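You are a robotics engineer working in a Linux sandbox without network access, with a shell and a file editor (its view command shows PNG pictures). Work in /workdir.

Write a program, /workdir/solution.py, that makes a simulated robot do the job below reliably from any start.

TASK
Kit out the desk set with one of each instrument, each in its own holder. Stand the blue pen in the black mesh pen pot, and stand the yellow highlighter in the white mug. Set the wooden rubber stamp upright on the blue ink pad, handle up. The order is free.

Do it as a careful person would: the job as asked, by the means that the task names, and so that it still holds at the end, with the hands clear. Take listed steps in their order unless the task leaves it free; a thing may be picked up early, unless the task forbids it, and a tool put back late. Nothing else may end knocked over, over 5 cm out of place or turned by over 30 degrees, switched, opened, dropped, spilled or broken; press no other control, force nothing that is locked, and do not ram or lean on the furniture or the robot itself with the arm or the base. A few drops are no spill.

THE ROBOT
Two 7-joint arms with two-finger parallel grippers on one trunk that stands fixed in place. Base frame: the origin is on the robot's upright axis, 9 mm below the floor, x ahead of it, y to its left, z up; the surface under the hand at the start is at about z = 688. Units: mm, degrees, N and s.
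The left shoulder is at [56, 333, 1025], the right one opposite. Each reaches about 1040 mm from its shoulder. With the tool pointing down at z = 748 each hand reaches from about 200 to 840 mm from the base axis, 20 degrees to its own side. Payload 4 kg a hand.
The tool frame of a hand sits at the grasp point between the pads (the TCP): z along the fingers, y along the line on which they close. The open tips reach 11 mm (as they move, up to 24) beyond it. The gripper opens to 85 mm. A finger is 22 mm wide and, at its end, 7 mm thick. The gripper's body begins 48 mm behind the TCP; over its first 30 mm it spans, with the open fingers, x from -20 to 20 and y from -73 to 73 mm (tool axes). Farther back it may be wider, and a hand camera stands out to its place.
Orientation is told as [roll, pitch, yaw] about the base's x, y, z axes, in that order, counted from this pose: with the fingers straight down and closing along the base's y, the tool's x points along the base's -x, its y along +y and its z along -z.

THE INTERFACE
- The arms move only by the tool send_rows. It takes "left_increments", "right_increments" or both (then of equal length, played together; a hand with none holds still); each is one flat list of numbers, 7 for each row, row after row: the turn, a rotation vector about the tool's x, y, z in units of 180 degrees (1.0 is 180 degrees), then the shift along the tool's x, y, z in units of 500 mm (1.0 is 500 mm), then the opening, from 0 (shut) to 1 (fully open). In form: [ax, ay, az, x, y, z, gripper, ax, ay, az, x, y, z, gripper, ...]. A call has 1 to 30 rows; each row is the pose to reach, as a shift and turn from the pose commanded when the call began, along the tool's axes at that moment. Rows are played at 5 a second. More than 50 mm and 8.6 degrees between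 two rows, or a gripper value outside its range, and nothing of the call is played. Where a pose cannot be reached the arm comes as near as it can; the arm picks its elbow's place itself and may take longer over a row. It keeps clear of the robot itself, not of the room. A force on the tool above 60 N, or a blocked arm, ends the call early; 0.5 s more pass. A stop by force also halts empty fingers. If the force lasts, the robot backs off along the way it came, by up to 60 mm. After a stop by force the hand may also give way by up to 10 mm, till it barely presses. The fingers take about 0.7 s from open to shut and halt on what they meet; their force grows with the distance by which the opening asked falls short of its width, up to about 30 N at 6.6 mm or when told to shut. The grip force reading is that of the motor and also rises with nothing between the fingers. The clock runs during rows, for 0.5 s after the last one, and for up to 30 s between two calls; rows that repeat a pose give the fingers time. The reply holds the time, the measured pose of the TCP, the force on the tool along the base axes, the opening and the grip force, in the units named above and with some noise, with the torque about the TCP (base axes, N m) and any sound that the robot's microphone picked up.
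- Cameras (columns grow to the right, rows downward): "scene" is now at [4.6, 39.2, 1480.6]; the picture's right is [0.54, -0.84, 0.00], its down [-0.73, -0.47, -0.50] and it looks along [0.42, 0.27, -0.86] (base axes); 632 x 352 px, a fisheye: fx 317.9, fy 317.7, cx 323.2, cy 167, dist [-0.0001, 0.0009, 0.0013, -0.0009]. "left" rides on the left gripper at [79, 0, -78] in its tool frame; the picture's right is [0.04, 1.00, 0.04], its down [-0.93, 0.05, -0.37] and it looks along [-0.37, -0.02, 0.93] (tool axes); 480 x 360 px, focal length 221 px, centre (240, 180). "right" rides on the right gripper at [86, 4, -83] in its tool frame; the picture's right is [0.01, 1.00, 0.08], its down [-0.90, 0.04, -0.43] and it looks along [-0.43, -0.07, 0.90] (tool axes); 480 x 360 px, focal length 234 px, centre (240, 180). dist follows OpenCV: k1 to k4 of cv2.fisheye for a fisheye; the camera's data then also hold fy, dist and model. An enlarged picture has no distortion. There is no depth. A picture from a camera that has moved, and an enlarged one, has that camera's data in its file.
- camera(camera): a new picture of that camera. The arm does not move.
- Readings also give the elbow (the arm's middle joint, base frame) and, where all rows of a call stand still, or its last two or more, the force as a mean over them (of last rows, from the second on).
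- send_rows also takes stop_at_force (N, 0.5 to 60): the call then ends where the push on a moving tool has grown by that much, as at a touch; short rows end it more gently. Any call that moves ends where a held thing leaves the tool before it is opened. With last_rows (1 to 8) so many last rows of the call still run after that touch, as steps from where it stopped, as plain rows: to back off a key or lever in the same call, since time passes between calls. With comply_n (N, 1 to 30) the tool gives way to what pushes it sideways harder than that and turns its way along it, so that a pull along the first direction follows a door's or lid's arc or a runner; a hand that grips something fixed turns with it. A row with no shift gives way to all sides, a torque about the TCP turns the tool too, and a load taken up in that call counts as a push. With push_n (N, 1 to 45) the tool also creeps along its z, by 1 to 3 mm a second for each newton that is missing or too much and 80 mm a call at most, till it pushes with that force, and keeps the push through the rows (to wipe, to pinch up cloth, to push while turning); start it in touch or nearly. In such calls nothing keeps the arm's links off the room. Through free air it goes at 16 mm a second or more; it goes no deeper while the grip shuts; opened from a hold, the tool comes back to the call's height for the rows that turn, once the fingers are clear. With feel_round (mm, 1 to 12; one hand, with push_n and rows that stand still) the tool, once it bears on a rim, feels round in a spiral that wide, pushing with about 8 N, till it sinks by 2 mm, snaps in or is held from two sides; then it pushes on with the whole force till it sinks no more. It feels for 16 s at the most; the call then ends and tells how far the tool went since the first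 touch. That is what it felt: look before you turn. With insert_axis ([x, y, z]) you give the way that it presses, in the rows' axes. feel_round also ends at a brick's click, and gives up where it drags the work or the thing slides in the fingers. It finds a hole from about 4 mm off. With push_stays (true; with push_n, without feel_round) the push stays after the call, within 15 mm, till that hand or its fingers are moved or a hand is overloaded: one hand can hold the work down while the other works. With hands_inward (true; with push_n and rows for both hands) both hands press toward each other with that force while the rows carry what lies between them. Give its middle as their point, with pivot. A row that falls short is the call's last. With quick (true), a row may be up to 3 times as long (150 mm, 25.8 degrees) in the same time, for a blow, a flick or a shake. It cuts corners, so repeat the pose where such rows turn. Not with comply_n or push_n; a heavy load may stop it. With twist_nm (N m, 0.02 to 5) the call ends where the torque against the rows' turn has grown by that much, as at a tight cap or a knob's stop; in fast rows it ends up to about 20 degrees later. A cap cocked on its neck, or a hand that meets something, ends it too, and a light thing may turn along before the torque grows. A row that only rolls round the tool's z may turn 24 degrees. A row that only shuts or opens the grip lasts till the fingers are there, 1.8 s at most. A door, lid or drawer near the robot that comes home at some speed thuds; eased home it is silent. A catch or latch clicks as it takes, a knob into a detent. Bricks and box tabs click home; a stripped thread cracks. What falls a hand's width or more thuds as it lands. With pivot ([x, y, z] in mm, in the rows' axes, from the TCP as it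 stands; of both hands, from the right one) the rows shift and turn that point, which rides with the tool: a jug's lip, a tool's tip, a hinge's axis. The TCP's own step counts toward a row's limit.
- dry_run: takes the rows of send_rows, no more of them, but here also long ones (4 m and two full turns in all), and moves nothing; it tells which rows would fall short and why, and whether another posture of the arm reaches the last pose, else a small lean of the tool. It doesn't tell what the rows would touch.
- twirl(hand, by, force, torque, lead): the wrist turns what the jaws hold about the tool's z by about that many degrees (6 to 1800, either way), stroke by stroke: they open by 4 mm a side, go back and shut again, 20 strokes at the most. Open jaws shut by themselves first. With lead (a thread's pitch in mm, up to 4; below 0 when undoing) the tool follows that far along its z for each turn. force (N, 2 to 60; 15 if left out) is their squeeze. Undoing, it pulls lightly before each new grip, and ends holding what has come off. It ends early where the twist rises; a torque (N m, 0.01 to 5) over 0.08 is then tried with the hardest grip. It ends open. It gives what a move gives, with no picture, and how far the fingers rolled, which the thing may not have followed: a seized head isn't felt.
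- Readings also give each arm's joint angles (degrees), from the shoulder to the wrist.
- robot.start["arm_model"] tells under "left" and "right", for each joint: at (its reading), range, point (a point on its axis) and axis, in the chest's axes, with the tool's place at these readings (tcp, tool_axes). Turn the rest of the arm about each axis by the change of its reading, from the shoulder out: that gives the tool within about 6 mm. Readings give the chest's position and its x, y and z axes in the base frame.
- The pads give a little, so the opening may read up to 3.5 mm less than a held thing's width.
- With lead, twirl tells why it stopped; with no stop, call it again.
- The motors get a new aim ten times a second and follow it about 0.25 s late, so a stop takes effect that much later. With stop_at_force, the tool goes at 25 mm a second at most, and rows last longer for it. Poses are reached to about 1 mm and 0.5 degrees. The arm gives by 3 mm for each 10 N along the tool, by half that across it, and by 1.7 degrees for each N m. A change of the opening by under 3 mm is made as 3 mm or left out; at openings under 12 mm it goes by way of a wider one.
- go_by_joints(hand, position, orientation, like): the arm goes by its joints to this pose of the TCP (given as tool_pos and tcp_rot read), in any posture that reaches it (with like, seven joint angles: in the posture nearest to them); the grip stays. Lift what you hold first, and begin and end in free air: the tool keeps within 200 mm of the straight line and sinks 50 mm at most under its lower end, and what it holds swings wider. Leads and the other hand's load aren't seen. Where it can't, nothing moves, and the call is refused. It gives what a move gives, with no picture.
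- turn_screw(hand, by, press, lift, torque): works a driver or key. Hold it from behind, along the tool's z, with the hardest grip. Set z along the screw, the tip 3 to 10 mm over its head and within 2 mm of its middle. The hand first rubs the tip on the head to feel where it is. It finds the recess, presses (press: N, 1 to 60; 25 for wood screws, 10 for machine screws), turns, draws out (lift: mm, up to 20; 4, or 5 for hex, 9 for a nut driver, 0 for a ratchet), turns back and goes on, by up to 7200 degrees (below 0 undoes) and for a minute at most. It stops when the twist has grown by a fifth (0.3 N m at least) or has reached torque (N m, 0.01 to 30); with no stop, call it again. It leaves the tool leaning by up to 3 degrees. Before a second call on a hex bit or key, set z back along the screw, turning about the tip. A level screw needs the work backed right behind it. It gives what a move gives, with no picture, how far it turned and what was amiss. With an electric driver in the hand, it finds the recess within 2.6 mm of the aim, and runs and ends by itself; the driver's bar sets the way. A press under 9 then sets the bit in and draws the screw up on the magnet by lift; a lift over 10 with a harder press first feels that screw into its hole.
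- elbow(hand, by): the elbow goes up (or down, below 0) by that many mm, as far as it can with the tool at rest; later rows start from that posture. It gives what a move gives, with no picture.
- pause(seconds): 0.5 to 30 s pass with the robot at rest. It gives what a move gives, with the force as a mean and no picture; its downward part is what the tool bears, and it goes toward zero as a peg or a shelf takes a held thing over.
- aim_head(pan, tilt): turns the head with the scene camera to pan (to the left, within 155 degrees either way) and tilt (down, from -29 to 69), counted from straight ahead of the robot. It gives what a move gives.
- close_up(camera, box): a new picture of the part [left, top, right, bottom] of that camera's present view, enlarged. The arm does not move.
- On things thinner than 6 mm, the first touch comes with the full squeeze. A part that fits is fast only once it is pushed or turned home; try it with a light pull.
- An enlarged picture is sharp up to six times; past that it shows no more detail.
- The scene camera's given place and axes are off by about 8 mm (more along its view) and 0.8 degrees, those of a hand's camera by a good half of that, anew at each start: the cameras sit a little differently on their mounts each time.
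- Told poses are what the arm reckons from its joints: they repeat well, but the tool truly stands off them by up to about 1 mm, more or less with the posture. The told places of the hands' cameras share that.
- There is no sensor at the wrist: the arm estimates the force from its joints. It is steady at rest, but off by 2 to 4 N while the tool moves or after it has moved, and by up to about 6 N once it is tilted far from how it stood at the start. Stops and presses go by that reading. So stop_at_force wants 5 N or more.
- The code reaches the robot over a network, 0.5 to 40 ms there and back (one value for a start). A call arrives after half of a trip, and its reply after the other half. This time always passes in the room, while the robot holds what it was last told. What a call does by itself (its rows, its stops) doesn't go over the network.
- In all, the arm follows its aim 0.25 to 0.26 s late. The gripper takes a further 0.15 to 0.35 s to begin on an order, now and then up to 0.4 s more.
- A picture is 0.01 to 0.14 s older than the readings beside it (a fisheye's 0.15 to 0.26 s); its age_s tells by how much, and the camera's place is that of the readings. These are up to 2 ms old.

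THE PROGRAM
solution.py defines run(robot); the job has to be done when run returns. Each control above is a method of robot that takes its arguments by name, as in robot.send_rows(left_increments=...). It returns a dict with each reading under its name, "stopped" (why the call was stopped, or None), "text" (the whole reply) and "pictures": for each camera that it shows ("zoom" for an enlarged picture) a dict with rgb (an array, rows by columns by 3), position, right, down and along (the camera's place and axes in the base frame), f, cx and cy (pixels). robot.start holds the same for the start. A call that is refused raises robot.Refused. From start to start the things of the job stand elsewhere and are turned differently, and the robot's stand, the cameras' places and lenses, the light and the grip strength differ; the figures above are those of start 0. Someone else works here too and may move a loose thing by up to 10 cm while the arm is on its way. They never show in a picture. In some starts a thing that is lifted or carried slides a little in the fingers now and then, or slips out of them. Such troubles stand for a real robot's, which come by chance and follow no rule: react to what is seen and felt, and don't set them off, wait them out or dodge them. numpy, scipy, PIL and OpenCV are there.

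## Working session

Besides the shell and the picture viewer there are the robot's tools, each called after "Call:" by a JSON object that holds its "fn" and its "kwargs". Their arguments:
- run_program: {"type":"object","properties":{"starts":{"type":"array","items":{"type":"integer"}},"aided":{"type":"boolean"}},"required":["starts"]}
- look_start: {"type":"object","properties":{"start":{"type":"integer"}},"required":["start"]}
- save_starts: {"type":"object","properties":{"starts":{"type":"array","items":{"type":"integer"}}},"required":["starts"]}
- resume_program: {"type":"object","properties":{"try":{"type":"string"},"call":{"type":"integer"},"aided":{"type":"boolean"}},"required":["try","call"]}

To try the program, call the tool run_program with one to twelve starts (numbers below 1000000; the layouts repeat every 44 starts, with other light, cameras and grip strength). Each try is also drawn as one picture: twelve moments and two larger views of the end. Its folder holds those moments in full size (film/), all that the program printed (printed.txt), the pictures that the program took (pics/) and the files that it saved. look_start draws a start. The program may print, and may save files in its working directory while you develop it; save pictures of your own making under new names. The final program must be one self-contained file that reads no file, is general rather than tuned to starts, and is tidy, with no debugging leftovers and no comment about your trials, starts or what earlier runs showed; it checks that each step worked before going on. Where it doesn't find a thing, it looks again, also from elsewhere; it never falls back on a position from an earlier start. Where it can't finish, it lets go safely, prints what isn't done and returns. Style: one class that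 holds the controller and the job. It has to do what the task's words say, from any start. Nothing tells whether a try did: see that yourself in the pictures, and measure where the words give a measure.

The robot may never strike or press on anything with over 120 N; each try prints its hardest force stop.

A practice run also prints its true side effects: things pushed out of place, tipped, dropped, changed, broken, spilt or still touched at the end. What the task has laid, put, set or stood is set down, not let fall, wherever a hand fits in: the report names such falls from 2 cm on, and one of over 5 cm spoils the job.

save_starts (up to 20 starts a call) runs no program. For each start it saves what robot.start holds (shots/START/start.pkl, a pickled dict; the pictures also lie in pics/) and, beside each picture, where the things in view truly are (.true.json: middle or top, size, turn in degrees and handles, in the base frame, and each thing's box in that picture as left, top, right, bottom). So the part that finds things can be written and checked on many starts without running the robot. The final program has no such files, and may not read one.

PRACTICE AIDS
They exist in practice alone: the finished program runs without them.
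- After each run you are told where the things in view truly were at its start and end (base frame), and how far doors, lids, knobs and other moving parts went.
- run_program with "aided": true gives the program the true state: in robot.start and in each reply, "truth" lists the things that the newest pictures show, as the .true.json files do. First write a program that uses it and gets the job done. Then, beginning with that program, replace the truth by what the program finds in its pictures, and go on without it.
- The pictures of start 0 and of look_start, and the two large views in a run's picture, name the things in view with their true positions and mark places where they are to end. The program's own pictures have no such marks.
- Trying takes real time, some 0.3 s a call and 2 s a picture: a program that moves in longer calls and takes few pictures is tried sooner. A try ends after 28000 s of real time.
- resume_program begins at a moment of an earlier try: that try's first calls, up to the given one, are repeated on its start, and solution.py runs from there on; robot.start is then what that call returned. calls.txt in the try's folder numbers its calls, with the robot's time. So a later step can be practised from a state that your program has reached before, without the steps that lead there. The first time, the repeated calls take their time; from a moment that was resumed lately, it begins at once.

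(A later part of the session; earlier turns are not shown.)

```bash
cd /workdir && wc -l src/* && cat src/a_head.py
```

```text
  589 src/a_head.py
  175 src/b_ctrl.py
  292 src/c_map.py
  156 src/d_move.py
  118 src/e_survey.py
  273 src/f_job.py
   70 src/z_debug.py
 1673 total
"""Kits out the desk set: pen into the pen pot, highlighter into the mug, stamp onto the ink pad.

The cameras first map the cabinet top. Each instrument is then taken with a grip that is planned
together with its placing, clear of all that was mapped. Pen and highlighter are taken near one end
with the hand slanted, so that slanting the hand the other way stands them up. Everything is set
down by touch, and each step is checked in the readings or in a picture. Units: mm, degrees, N.
"""
from itertools import combinations, product
from types import SimpleNamespace as Record

import cv2
import numpy as np
from scipy.optimize import least_squares, minimize
from scipy.sparse.csgraph import connected_components
from scipy.spatial import cKDTree
from scipy.spatial.distance import cdist
from scipy.spatial.transform import Rotation

PEN, HIGHLIGHTER, STAMP = "pen", "highlighter", "stamp"
POT, MUG, PAD, SPONGE = "pen pot", "mug", "ink pad", "sponge"
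HOLDER = {STAMP: PAD, HIGHLIGHTER: MUG, PEN: POT}
SIDE = {"left": 1, "right": -1}
OTHER = {"left": "right", "right": "left"}

UP = np.array([0.0, 0.0, 1.0])
FINGERS_DOWN = np.diag([-1.0, 1.0, -1.0])  # the tool's axes at roll, pitch and yaw 0
FULLY_OPEN = 85.0
CLEAR_SIGHT = np.array([-0.2, 0.0, 0.98])  # in the tool's axes: where its camera sees past the fingers
SURVEY_HEIGHT = 1190.0  # of the TCP, above all that stands on the cabinet

# Colours as (hue, hue tolerance, least strength) in the plane of log(R/G) and log(B/G).
BLUE, GREEN, YELLOW, WOOD = (124, 32, 0.24), (-144, 25, 0.3), (-82, 20, 0.33), (-52, 24, 0.22)
COLOUR = {PEN: BLUE, PAD: BLUE, HIGHLIGHTER: YELLOW, STAMP: WOOD, SPONGE: GREEN}
# Ranges of the length and the width of each thing's coloured patch, seen from above.
PATCH = {
    PAD: ((72, 125), (44, 76)),
    PEN: ((52, 110), (3, 19)),
    HIGHLIGHTER: ((80, 160), (9, 29)),
    STAMP: ((48, 125), (25, 85)),
    SPONGE: ((70, 135), (42, 95)),
}
# Along a rod, in lengths from its middle: the coloured part, where the fingers take either end,
# and the part without colour by which its ends are told apart.
ROD = {
    PEN: Record(radius=0.034, coloured=(-0.435, 0.137), holds=(-0.365, 0.315), mark=(0.17, 0.34)),
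    HIGHLIGHTER: Record(radius=0.067, coloured=(-0.435, 0.495), holds=(-0.39, 0.38),
                        mark=(0.13, 0.16)),
}
KNOB_HEIGHT, KNOB_RADIUS = 0.82, 0.2  # in heights of the stamp
CUP_SLENDERNESS = 2.445  # height over outer radius, of mug and pen pot alike
TRAY_WIDTH, TRAY_HEIGHT = 0.738, 0.188  # in lengths of the tray
TRAY_FLOOR, PAD_TOP = 3.7, 15.0  # above the cabinet top
CUP_FLOOR = {POT: 3.0, MUG: 6.0}  # above the cup's foot

HOVER = 75.0  # how far above a grip, or a place to set down, the straight way begins
LEAST_ROOM = 3.0  # between the hand and anything mapped
TOUCH_FORCE = 6.0
GOOD_MATCH = 0.55  # overlap of a thing's drawn and seen outline from which it counts as found


# ---------------------------------------------------------------- geometry

def unit(vector):
    return vector / np.linalg.norm(vector, axis=-1, keepdims=True)


def turn(axis, degrees):
    """Rotation matrices about one unit axis, for one angle or an array of them."""
    x, y, z = axis
    cross = np.array([[0, -z, y], [z, 0, -x], [-y, x, 0]])
    angle = np.radians(np.asarray(degrees, float))[..., None, None]
    return np.eye(3) + np.sin(angle) * cross + (1 - np.cos(angle)) * (cross @ cross)


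def heading(vector):
    return np.degrees(np.arctan2(vector[..., 1], vector[..., 0]))


def wrap(degrees):
    return (degrees + 180) % 360 - 180


def slanted(yaw, slant):
    """Tool axes with the camera towards yaw and the fingers swung that way from straight down."""
    return turn(UP, yaw) @ turn([0, 1, 0], -slant) @ np.diag([1.0, -1.0, -1.0])


def circle(radius, height=0.0, count=24):
    angle = np.linspace(0, 2 * np.pi, count, endpoint=False)
    return np.column_stack([radius * np.cos(angle), radius * np.sin(angle), np.full(count, height)])


def corners(xs, ys, zs):
    return np.array(list(product(xs, ys, zs)), float)


def hull(points):
    """Corners of the convex hull of 2D points, in order of rising angle."""
    return points[cv2.convexHull(points.astype(np.float32), returnPoints=False)[:, 0]]


def sides(polygon):
    """Outward normals and offsets of a convex polygon's sides."""
    edge = np.roll(polygon, -1, axis=0) - polygon
    real = np.linalg.norm(edge, axis=1) > 1e-3
    normal = unit(edge[real][:, ::-1] * [1, -1])
    return normal, np.sum(normal * polygon[real], axis=1)


def prism(points, top, margin=0.0, wall=np.inf):
    """An obstacle: the hull of the points seen from above, grown by margin, up to the height top.

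    With a wall thickness it is hollow.
    """
    grown = np.asarray(points)[:, None, :2] + circle(max(margin, 0.5), count=12)[:, :2]
    outline = cv2.approxPolyDP(hull(grown.reshape(-1, 2)).astype(np.float32), 0.3, True)[:, 0]
    normal, offset = sides(hull(outline.astype(float)))
    return Record(normal=normal, offset=offset, top=top, wall=wall, outline=outline)


def prism_distance(block, points):
    beside = (points[..., :2] @ block.normal.T - block.offset).max(axis=-1)
    beside = np.maximum(beside, -beside - block.wall)
    above = points[..., 2] - block.top
    outside = np.hypot(np.maximum(beside, 0), np.maximum(above, 0))
    return outside + np.minimum(np.maximum(beside, above), 0)


def level_grid(middle, yaw, half_x, half_y, step):
    """Points of a level, turned grid; its first index runs along the direction yaw."""
    axes = turn(UP, yaw)
    x = step * np.arange(-round(half_x / step), round(half_x / step) + 1)
    y = step * np.arange(-round(half_y / step), round(half_y / step) + 1)
    return np.asarray(middle) + x[:, None, None] * axes[:, 0] + y[None, :, None] * axes[:, 1]


def changed(record, **fields):
    return Record(**{**vars(record), **fields})


# ---------------------------------------------------------------- the things' shapes
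# A thing has a place, axes and a size. A rod's place is its middle, its x runs to the writing end
# and its size is its length. The stamp's place is the middle of its rubber, its z runs to the knob
# and its size is its height. The ink pad's place is the middle of its blue face, its size its length.

def on_thing(thing, points):
    return thing.place + (np.asarray(points, float) * thing.size) @ thing.axes.T


def along_rod(rod, fractions):
    return rod.place + np.multiply.outer(np.asarray(fractions) * rod.size, rod.axes[:, 0])


def middle_of(thing):
    return on_thing(thing, [0, 0, 0.5]) if thing.name == STAMP else thing.place


def grip_width(thing):
    return 2 * thing.size * (ROD[thing.name].radius if thing.name in ROD else KNOB_RADIUS)


def seen_from_tool(thing, tcp, tool):
    return changed(thing, place=tool.T @ (thing.place - tcp), axes=tool.T @ thing.axes)


def carried(held, tcp, tool):
    return changed(held, place=tcp + tool @ held.place, axes=tool @ held.axes)


def tool_poses(held, places, axes):
    """The poses of the tool that bring a thing, held in this way, to the places and axes."""
    tool = axes @ held.axes.T
    return places - tool @ held.place, tool


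def rod_axes(direction):
    """Axes with x in this direction and y level."""
    return turn(UP, heading(direction)) @ turn([0, 1, 0], -np.degrees(np.arcsin(direction[2])))


def coloured_parts(name):
    """Convex point sets, in sizes of the thing, that make up its coloured outline."""
    if name == PAD:
        return [corners((-0.5, 0.5), (-0.32, 0.32), [0])]
    if name in ROD:
        rings = [circle(ROD[name].radius, end, 16) for end in ROD[name].coloured]
        return [np.vstack(rings)[:, [2, 0, 1]]]
    knob = ((0.095, 0.5), (0.17, 0.7), (0.198, 0.8), (0.195, 0.87), (0.145, 0.95), (0.02, 1.0))
    return [corners((-0.39, 0.39), (-0.195, 0.195), (0.05, 0.27)),
            np.vstack([circle(0.11, 0.27, 12), circle(0.095, 0.55, 12)]),
            np.vstack([circle(radius, height, 16) for radius, height in knob])]


def thing_balls(thing):
    """Balls (x, y, z, radius) that fill a thing."""
    if thing.name in ROD:
        balls = [[x, 0, 0, ROD[thing.name].radius] for x in np.linspace(-0.45, 0.45, 11)]
    elif thing.name == PAD:
        balls = [[x, y, -0.06, 0.06] for x in (-0.44, -0.15, 0.15, 0.44) for y in (-0.26, 0, 0.26)]
    else:
        balls = [[x, y, 0.14, 0.14] for x in (-0.29, 0, 0.29) for y in (-0.09, 0.09)]
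        balls += [[0, 0, 0.5, 0.12], [0, 0, KNOB_HEIGHT, KNOB_RADIUS]]
    balls = np.array(balls)
    return np.column_stack([on_thing(thing, balls[:, :3]), balls[:, 3] * thing.size])


def thing_prisms(thing):
    if thing.name in ROD:
        radius = ROD[thing.name].radius * thing.size
        spine = along_rod(thing, np.linspace(-0.47, 0.47, 4))
        return [prism(spine[k:k + 2], spine[k:k + 2, 2].max() + radius, radius) for k in range(3)]
    parts = [on_thing(thing, part) for part in coloured_parts(STAMP)]
    return [prism(part, part[:, 2].max(), 1) for part in parts]


# ---------------------------------------------------------------- the arms

def read_arm(start, hand):
    """The arm's joints and the hand camera's mount, from the readings at the start."""
    model, picture = start["arm_model"][hand], start["pictures"][hand]
    chest, origin = np.array(start["chest axes"]).T, np.array(start["chest position"])
    tcp, tool = origin + chest @ model["tcp"], chest @ np.array(model["tool_axes"]).T
    return Record(at=np.array(model["at"]), range=np.array(model["range"]),
                  points=origin + np.array(model["point"]) @ chest.T,
                  axes=unit(np.array(model["axis"]) @ chest.T), tcp=tcp, tool=tool,
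                  camera=tool.T @ (picture["position"] - tcp), sight=tool.T @ picture["along"])


def forward(arm, joints):
    """For each posture: the TCP, the tool's axes, and a point and the axis of each joint."""
    joints = np.atleast_2d(joints)
    rotation, shift = np.tile(np.eye(3), (len(joints), 1, 1)), np.zeros((len(joints), 3))
    points, axes = [], []
    for k in range(7):
        points.append(rotation @ arm.points[k] + shift)
        axes.append(rotation @ arm.axes[k])
        rotation = rotation @ turn(arm.axes[k], joints[:, k] - arm.at[k])
        shift = points[-1] - rotation @ arm.points[k]
    return rotation @ arm.tcp + shift, rotation @ arm.tool, np.stack(points, 1), np.stack(axes, 1)


def refine_joints(arm, joints, places, axes=None):
    """Newton steps to the poses, the upper arm's twist kept; without axes, the wrist's joints too.

    Returns the joints and whether each pose was reached.
    """
    joints = np.array(joints, float, ndmin=2)
    free = [0, 1, 3] if axes is None else [0, 1, 3, 4, 5, 6]
    for _ in range(25):
        tcp, tool, points, joint_axes = forward(arm, joints)
        miss = (places - tcp) / 300
        rates = np.cross(joint_axes, tcp[:, None] - points) / 300
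        if axes is not None:
            twist = Rotation.from_matrix(axes @ tool.transpose(0, 2, 1)).as_rotvec()
            miss, rates = np.hstack([miss, twist]), np.concatenate([rates, joint_axes], axis=2)
        reached = np.linalg.norm(miss, axis=1) < 1e-3
        if reached.all():
            break
        rates = rates[:, free]
        normal = rates @ rates.transpose(0, 2, 1) + 1e-3 * np.eye(len(free))
        step = np.degrees(np.linalg.solve(normal, rates @ miss[..., None])[..., 0])
        joints[:, free] += step * 25 / np.maximum(np.abs(step).max(axis=1, keepdims=True), 25)
    return joints, reached


def elbow_up_guess(arm, places, axes, swivel, flip):
    """Joints that about reach the poses with the elbow up; flip (1 or -1) picks the wrist's branch."""
    upper, fore = np.linalg.norm(arm.points[[3, 5]] - arm.points[[1, 3]], axis=1)
    reach = places - axes[:, :, 2] * np.linalg.norm(arm.tcp - arm.points[5]) - arm.points[1]
    span = np.clip(np.linalg.norm(reach, axis=1), 150, upper + fore - 1)
    joints = np.zeros((len(places), 7))
    rise = np.arccos((upper ** 2 + span ** 2 - fore ** 2) / (2 * upper * span))
    joints[:, 1] = np.degrees(np.arccos(unit(reach)[:, 2]) - rise)
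    joints[:, 2] = swivel
    joints[:, 3] = np.degrees(np.arccos((span ** 2 - upper ** 2 - fore ** 2) / (2 * upper * fore)))
    wrist = forward(arm, joints)[2][:, 5]
    joints[:, 0] = wrap(heading(reach) - heading(wrist - arm.points[1])) * np.sign(arm.axes[0, 2])
    _, straight, _, joint_axes = forward(arm, joints)
    sense = np.sign((joint_axes[0, 4:] @ straight[0])[[0, 1, 2], [2, 1, 2]])
    rest, flip = straight.transpose(0, 2, 1) @ axes, flip * sense[1]
    joints[:, 4:] = sense * np.degrees(np.column_stack([
        np.arctan2(flip * rest[:, 1, 2], flip * rest[:, 0, 2]),
        flip * np.arccos(np.clip(rest[:, 2, 2], -1, 1)),
        np.arctan2(flip * rest[:, 2, 1], -flip * rest[:, 2, 0])]))
    return joints


def joint_room(arm, joints):
    return np.minimum(joints - arm.range[:, 0], arm.range[:, 1] - joints).min(axis=-1)


def finger_reach(gap):
    """How far the finger tips stand beyond the TCP; they swing on links of 57 mm."""
    return np.sqrt(57.1 ** 2 - 0.94 * (gap / 2 - 5.2) ** 2) - 33.1


def hand_balls(arm, gap):
    """Balls (x, y, z, radius) that fill the hand and the wrist, in the tool's frame."""
    half, tip = gap / 2, finger_reach(gap)
    finger = [[x, half + 3.5, tip - z, 3.5] for x in (-8, 0, 8) for z in (3, 9)]
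    finger += [[x, half + 7, tip - z, 7] for x in (-5, 5) for z in (13, 22, 31)]
    outer = np.linspace([half + 23, tip - 49], [58 + 0.16 * half, 1.5 * tip - 103], 5)
    inner = np.linspace([half + 8, tip - 43], [13, -76], 5)
    finger += [[x, y, z, 9] for x in (-7, 7) for y, z in outer]
    finger += [[x, y, z, 8] for x in (-11, 11) for y, z in inner]
    finger += [[0, 13, -65, 18], [0, 30, -82, 20], [57, 10, -153, 22], [57, 28, -153, 22]]
    finger = np.array(finger)
    wrist = [[0, 0, -z, 42] for z in (122, 150, 180, 210)] + [[0, 0, -z, 48] for z in (245, 280)]
    camera = arm.camera - 18 * arm.sight
    fittings = [[-43, 0, -102, 24], [*camera, 24], [*(camera + [38, 0, -125]) / 2, 12]]
    return np.vstack([finger, finger * [1, -1, 1, 1], wrist, fittings])


def arm_balls(arm, joints, tool_balls):
    """Centres (for each posture) and radii of the balls of the tool, the forearm and the upper arm."""
    tcp, tool, points, _ = forward(arm, joints)
    fore = np.linspace(points[:, 5], points[:, 3], 8, axis=1)
    upper = np.linspace(points[:, 3], points[:, 1], 9, axis=1)[:, 1:5]
    centres = tcp[:, None] + tool_balls[:, :3] @ tool.transpose(0, 2, 1)
    return np.concatenate([centres, fore, upper], axis=1), np.r_[tool_balls[:, 3], [54.0] * 12]


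# ---------------------------------------------------------------- pictures

def project(view, points):
    local = (np.asarray(points, float) - view.place) @ view.axes
    return view.centre + view.f * local[..., :2] / np.maximum(local[..., 2:], 1.0)


def rays(view, pixels):
    flat = (np.asarray(pixels, float) - view.centre) / view.f
    return unit(flat @ view.axes[:, :2].T + view.axes[:, 2])


def onto_level(view, pixels, height):
    ray = rays(view, pixels)
    return view.place + ray * (height - view.place[2]) / np.minimum(ray[..., 2:], -0.05)


def pixels_per_mm(view, point):
    return view.f / max((point - view.place) @ view.axes[:, 2], 40.0)


def sample(image, pixels):
    """The image's values at an array of pixel positions; 0 outside the image."""
    pixels = np.clip(pixels, -9999, 9999).astype(np.float32)
    table = pixels.reshape(-1, pixels.shape[-2], 2)
    values = cv2.remap(np.asarray(image, np.float32), table, None, cv2.INTER_LINEAR)
    return values.reshape(pixels.shape[:-1])


def shows(view, points):
    """Whether each point is in the picture and not behind the robot."""
    return sample(view.clear, project(view, np.atleast_2d(points))) > 0.99


def disc(radius):
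    return cv2.getStructuringElement(cv2.MORPH_ELLIPSE, (2 * int(round(radius)) + 1,) * 2)


def blur(image, sigma):
    return cv2.GaussianBlur(np.asarray(image, np.float32), (0, 0), sigma)


def colour_strength(view, colour):
    hue, tolerance, _ = colour
    return view.chroma * (np.abs(wrap(view.hue - hue)) < tolerance)


def colour_mask(view, colour, bridge=1.0, level=None):
    mask = (colour_strength(view, colour) > (level or colour[2])).astype(np.uint8)
    return cv2.morphologyEx(cv2.medianBlur(mask, 3), cv2.MORPH_CLOSE, disc(max(bridge, 1)))


def outlines(mask, least=12):
    found, _ = cv2.findContours(mask, cv2.RETR_EXTERNAL, cv2.CHAIN_APPROX_NONE)
    return [line[:, 0].astype(float) for line in found if len(line) >= least]


def patches(view, name, height):
    """Outlines of the patches of a thing's colour that lie wholly in sight.

    Pieces that nearly touch count as one patch, since rings divide the rods' colour.
    """
    mask = colour_mask(view, COLOUR[name])
    scale = view.f / max(view.place[2] - height, 150)
    count, group = cv2.connectedComponents(cv2.dilate(mask, disc(1 + 3 * scale)))
    pieces = [[] for _ in range(count)]
    for line in outlines(mask, 6):
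        pieces[group[int(line[0, 1]), int(line[0, 0])]].append(line)
    inner = cv2.erode(view.clear, disc(2), borderValue=0)
    lines = [np.vstack(piece) for piece in pieces if piece]
    lines = [hull(line) for line in lines if len(line) > 20 and sample(inner, line).min() > 0.5]
    return [line for line in lines if cv2.contourArea(line.astype(np.float32)) > 15]


def centroid(polygon):
    moments = cv2.moments(polygon.astype(np.float32))
    return np.array([moments["m10"], moments["m01"]]) / moments["m00"]


def bounding_box(points):
    """Length, width and yaw of the smallest rectangle round the points, seen from above."""
    _, (first, second), yaw = cv2.minAreaRect(points[:, :2].astype(np.float32))
    return (first, second, yaw) if first >= second else (second, first, yaw + 90)


def meeting_point(origins, directions):
    across = np.eye(3) - directions[:, :, None] * directions[:, None, :]
    return np.linalg.solve(across.sum(0), np.einsum("nij,nj->i", across, origins))


def triangulate(name, views, lowest, highest, slack):
    """Places where several views agree on a patch that looks like the thing, the best first."""
    seen = [(view, line) for view in views for line in patches(view, name, lowest)]
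    if len(seen) < 2:
        return []
    origins = np.array([view.place for view, _ in seen])
    directions = np.array([rays(view, centroid(line)) for view, line in seen])
    (shortest, longest), (narrowest, widest) = PATCH[name]
    found = []
    for pair in map(list, combinations(range(len(seen)), 2)):
        if directions[pair[0]] @ directions[pair[1]] > 0.99:
            continue
        if any(set(pair) <= spot.support for spot in found):
            continue
        place = meeting_point(origins[pair], directions[pair])
        miss = np.linalg.norm(np.cross(place - origins, directions), axis=1)
        if miss[pair].max() > slack or not lowest < place[2] < highest:
            continue
        boxes = {k: bounding_box(onto_level(*seen[k], place[2]))
                 for k in np.flatnonzero(miss < 2 * slack)}
        fits = [k for k, (length, width, _) in boxes.items()
                if shortest < length < longest and narrowest < width < widest]
        if set(pair) <= set(fits):
            steepest = min(fits, key=lambda k: directions[k, 2])
            length, width, yaw = boxes[steepest]
            found.append(Record(place=meeting_point(origins[fits], directions[fits]), yaw=yaw,
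                                length=length, width=width, support=set(fits),
                                sightings=[seen[k] for k in fits]))
    return sorted(found, key=lambda spot: -len(spot.support))


def covered_by(view, parts):
    """The pixels that convex sets of points cover."""
    mask = np.zeros(view.grey.shape, np.uint8)
    for part in parts:
        polygon = hull(np.clip(project(view, part), -4000, 4000))
        cv2.fillConvexPoly(mask, np.round(polygon * 8).astype(np.int32), 1, shift=3)
    return mask


def silhouette(view, thing):
    return covered_by(view, [on_thing(thing, part) for part in coloured_parts(thing.name)])


def mask_near(view, thing, reach):
    """The patches of the thing's colour that come within reach (mm) of where it is expected."""
    scale, colour = pixels_per_mm(view, middle_of(thing)), COLOUR[thing.name]
    distance = cv2.distanceTransform(1 - silhouette(view, thing), cv2.DIST_L2, 3) / scale
    strength = colour_strength(view, colour)[distance < reach]
    strength = strength[strength > colour[2]]
    if strength.size < 40 * scale ** 2:
        return np.zeros(view.grey.shape, np.uint8)
    level = max(0.5 * np.median(strength), 0.7 * colour[2])
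    mask = colour_mask(view, colour, 2.5 * scale, level) * (distance < 2 * reach + 10)
    _, group = cv2.connectedComponents(mask)
    return mask * np.isin(group, group[distance < reach])


def overlap(view, thing, mask):
    drawn, clear = silhouette(view, thing), view.clear > 0.5
    return np.sum((drawn & mask)[clear]) / max(np.sum((drawn | mask)[clear]), 1)


def fit_outline(thing, views, shift, twist, stretch=0.0, frame=np.eye(3), pivot=None, reach=10):
    """Moves a thing until its outline matches its colour's outline in the views.

    shift, twist (about pivot) and stretch tell how far it may be off, along the axes of frame.
    Returns the thing with the quality of the match, from 0 to 1.
    """
    pivot = middle_of(thing) if pivot is None else pivot
    spread = np.r_[shift, twist, stretch, 0.4]
    free = spread > 0
    parts = coloured_parts(thing.name)
    views = [view for view in views if shows(view, thing_balls(thing)[:, :3]).mean() > 0.3]
    masks = [mask_near(view, thing, reach) for view in views]
    edges = []
    for view, mask in zip(views, masks):
        edge = np.vstack(outlines(mask) or [np.zeros((1, 2))])
        edge = edge[sample(cv2.erode(view.clear, disc(2), borderValue=0), edge) > 0.5]
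        if len(edge) > 15:
            edges.append((view, edge[::len(edge) // 150 + 1]))
    if not edges:
        return changed(thing, match=0.0)

    def moved(steps):
        change = np.zeros(8)
        change[free] = steps * spread[free]
        rotation = Rotation.from_rotvec(frame @ change[3:6], degrees=True).as_matrix()
        place = pivot + rotation @ (thing.place - pivot) + frame @ change[:3]
        size = thing.size * np.exp(change[6])
        return changed(thing, place=place, axes=rotation @ thing.axes, size=size), change[7]

    def misfit(steps, softness):
        guess, fringe = moved(steps)
        errors = []
        for view, edge in edges:
            borders = [sides(hull(project(view, on_thing(guess, part)))) for part in parts]
            outside = np.min([(edge @ normal.T - offset).max(1) for normal, offset in borders], 0)
            errors.append((outside + 0.5) / pixels_per_mm(view, pivot) - fringe)
        errors = np.concatenate(errors) / softness
        return np.r_[np.sign(errors) * np.sqrt(np.log1p(errors ** 2)), steps]

    steps = np.zeros(free.sum())
    for softness in (6.0, 1.2):
        steps = least_squares(lambda s: misfit(s - 10, softness), steps + 10, diff_step=2e-4,
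                              x_scale="jac", ftol=1e-4, max_nfev=25).x - 10
    fitted = moved(steps)[0]
    matches = [overlap(view, fitted, mask) for view, mask in zip(views, masks)]
    return changed(fitted, match=float(np.mean(matches)))


def likeliest(guesses, views, reach):
    """The guesses at a thing's pose, all within reach of the first, sorted by how well they match."""
    masks = [mask_near(view, guesses[0], reach) for view in views]
    return sorted(guesses, key=lambda guess: -sum(map(overlap, views, [guess] * len(views), masks)))


def turned_round(rod):
    """The rod with its ends swapped and its coloured part left where it is."""
    return changed(rod, place=along_rod(rod, sum(ROD[rod.name].coloured)),
                   axes=rod_axes(-rod.axes[:, 0]))


def mark_evidence(rod, views):
    """How well the pen's dark grip, or the highlighter's pale ring, shows where it should be."""
    spots = along_rod(rod, np.linspace(*ROD[rod.name].mark, 9))
    if rod.name == PEN:
        return -sum(np.median(sample(view.grey, project(view, spots))) for view in views)
    return -sum(sample(view.chroma, project(view, spots)).min() for view in views)


def level_picture(view, grid):
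    """The view's log brightness on a level grid, and where that is really seen."""
    pixels = project(view, grid)
    seen = (sample(view.clear, pixels) > 0.99).astype(np.float32)
    return sample(view.grey, pixels), cv2.erode(seen, disc(5))


def line_evidence(views, points, normals, width, sign):
    """For each point: how clearly the views show a thin bright (sign 1) or dark line through it."""
    total, count = 0.0, 0.0
    for view in views:
        pixels = [project(view, points + k * width * normals) for k in (-1, 0, 1)]
        before, on, after = (sign * sample(view.grey, p) for p in pixels)
        seen = (sample(view.clear, pixels[0]) > 0.99) & (sample(view.clear, pixels[2]) > 0.99)
        total = total + seen * (np.tanh((on - before) / 0.25) + np.tanh((on - after) / 0.25)) / 2
        count = count + seen
    return total / np.maximum(count, max(1, len(views) / 3))


def stereo_points(view, neighbours, heights):
    """Points of the room on which a view and both its neighbours agree, by sweeping level planes."""
    def detail(picture):
        small = cv2.resize(picture.grey, None, fx=0.5, fy=0.5, interpolation=cv2.INTER_AREA)
        return np.tanh((small - blur(small, 2)) / 0.15) * cv2.erode(picture.clear, disc(8))[::2, ::2]

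    def window(image):
        return cv2.blur(image, (9, 9))

    own = detail(view)
    rows, columns = np.indices(own.shape)
    pixels = np.dstack([columns, rows]) * 2 + 0.5
    energy = window(own * own)
    others = [(other, detail(other)) for other in neighbours]
    scores = []
    for height in heights:
        points = onto_level(view, pixels, height)
        warped = [sample(image, project(other, points) / 2 - 0.25) for other, image in others]
        scores.append(np.min([2 * window(own * image) / (energy + window(image * image) + 0.015)
                              for image in warped], axis=0))
    scores = np.array(scores)
    best = heights[scores.argmax(0)]
    rival = np.where(np.abs(heights[:, None, None] - best) > 40, scores, -1).max(0)
    good = (scores.max(0) > np.maximum(0.55, rival + 0.15)) & (np.abs(own) > 0.2)
    return onto_level(view, pixels[good], best[good][:, None])
```

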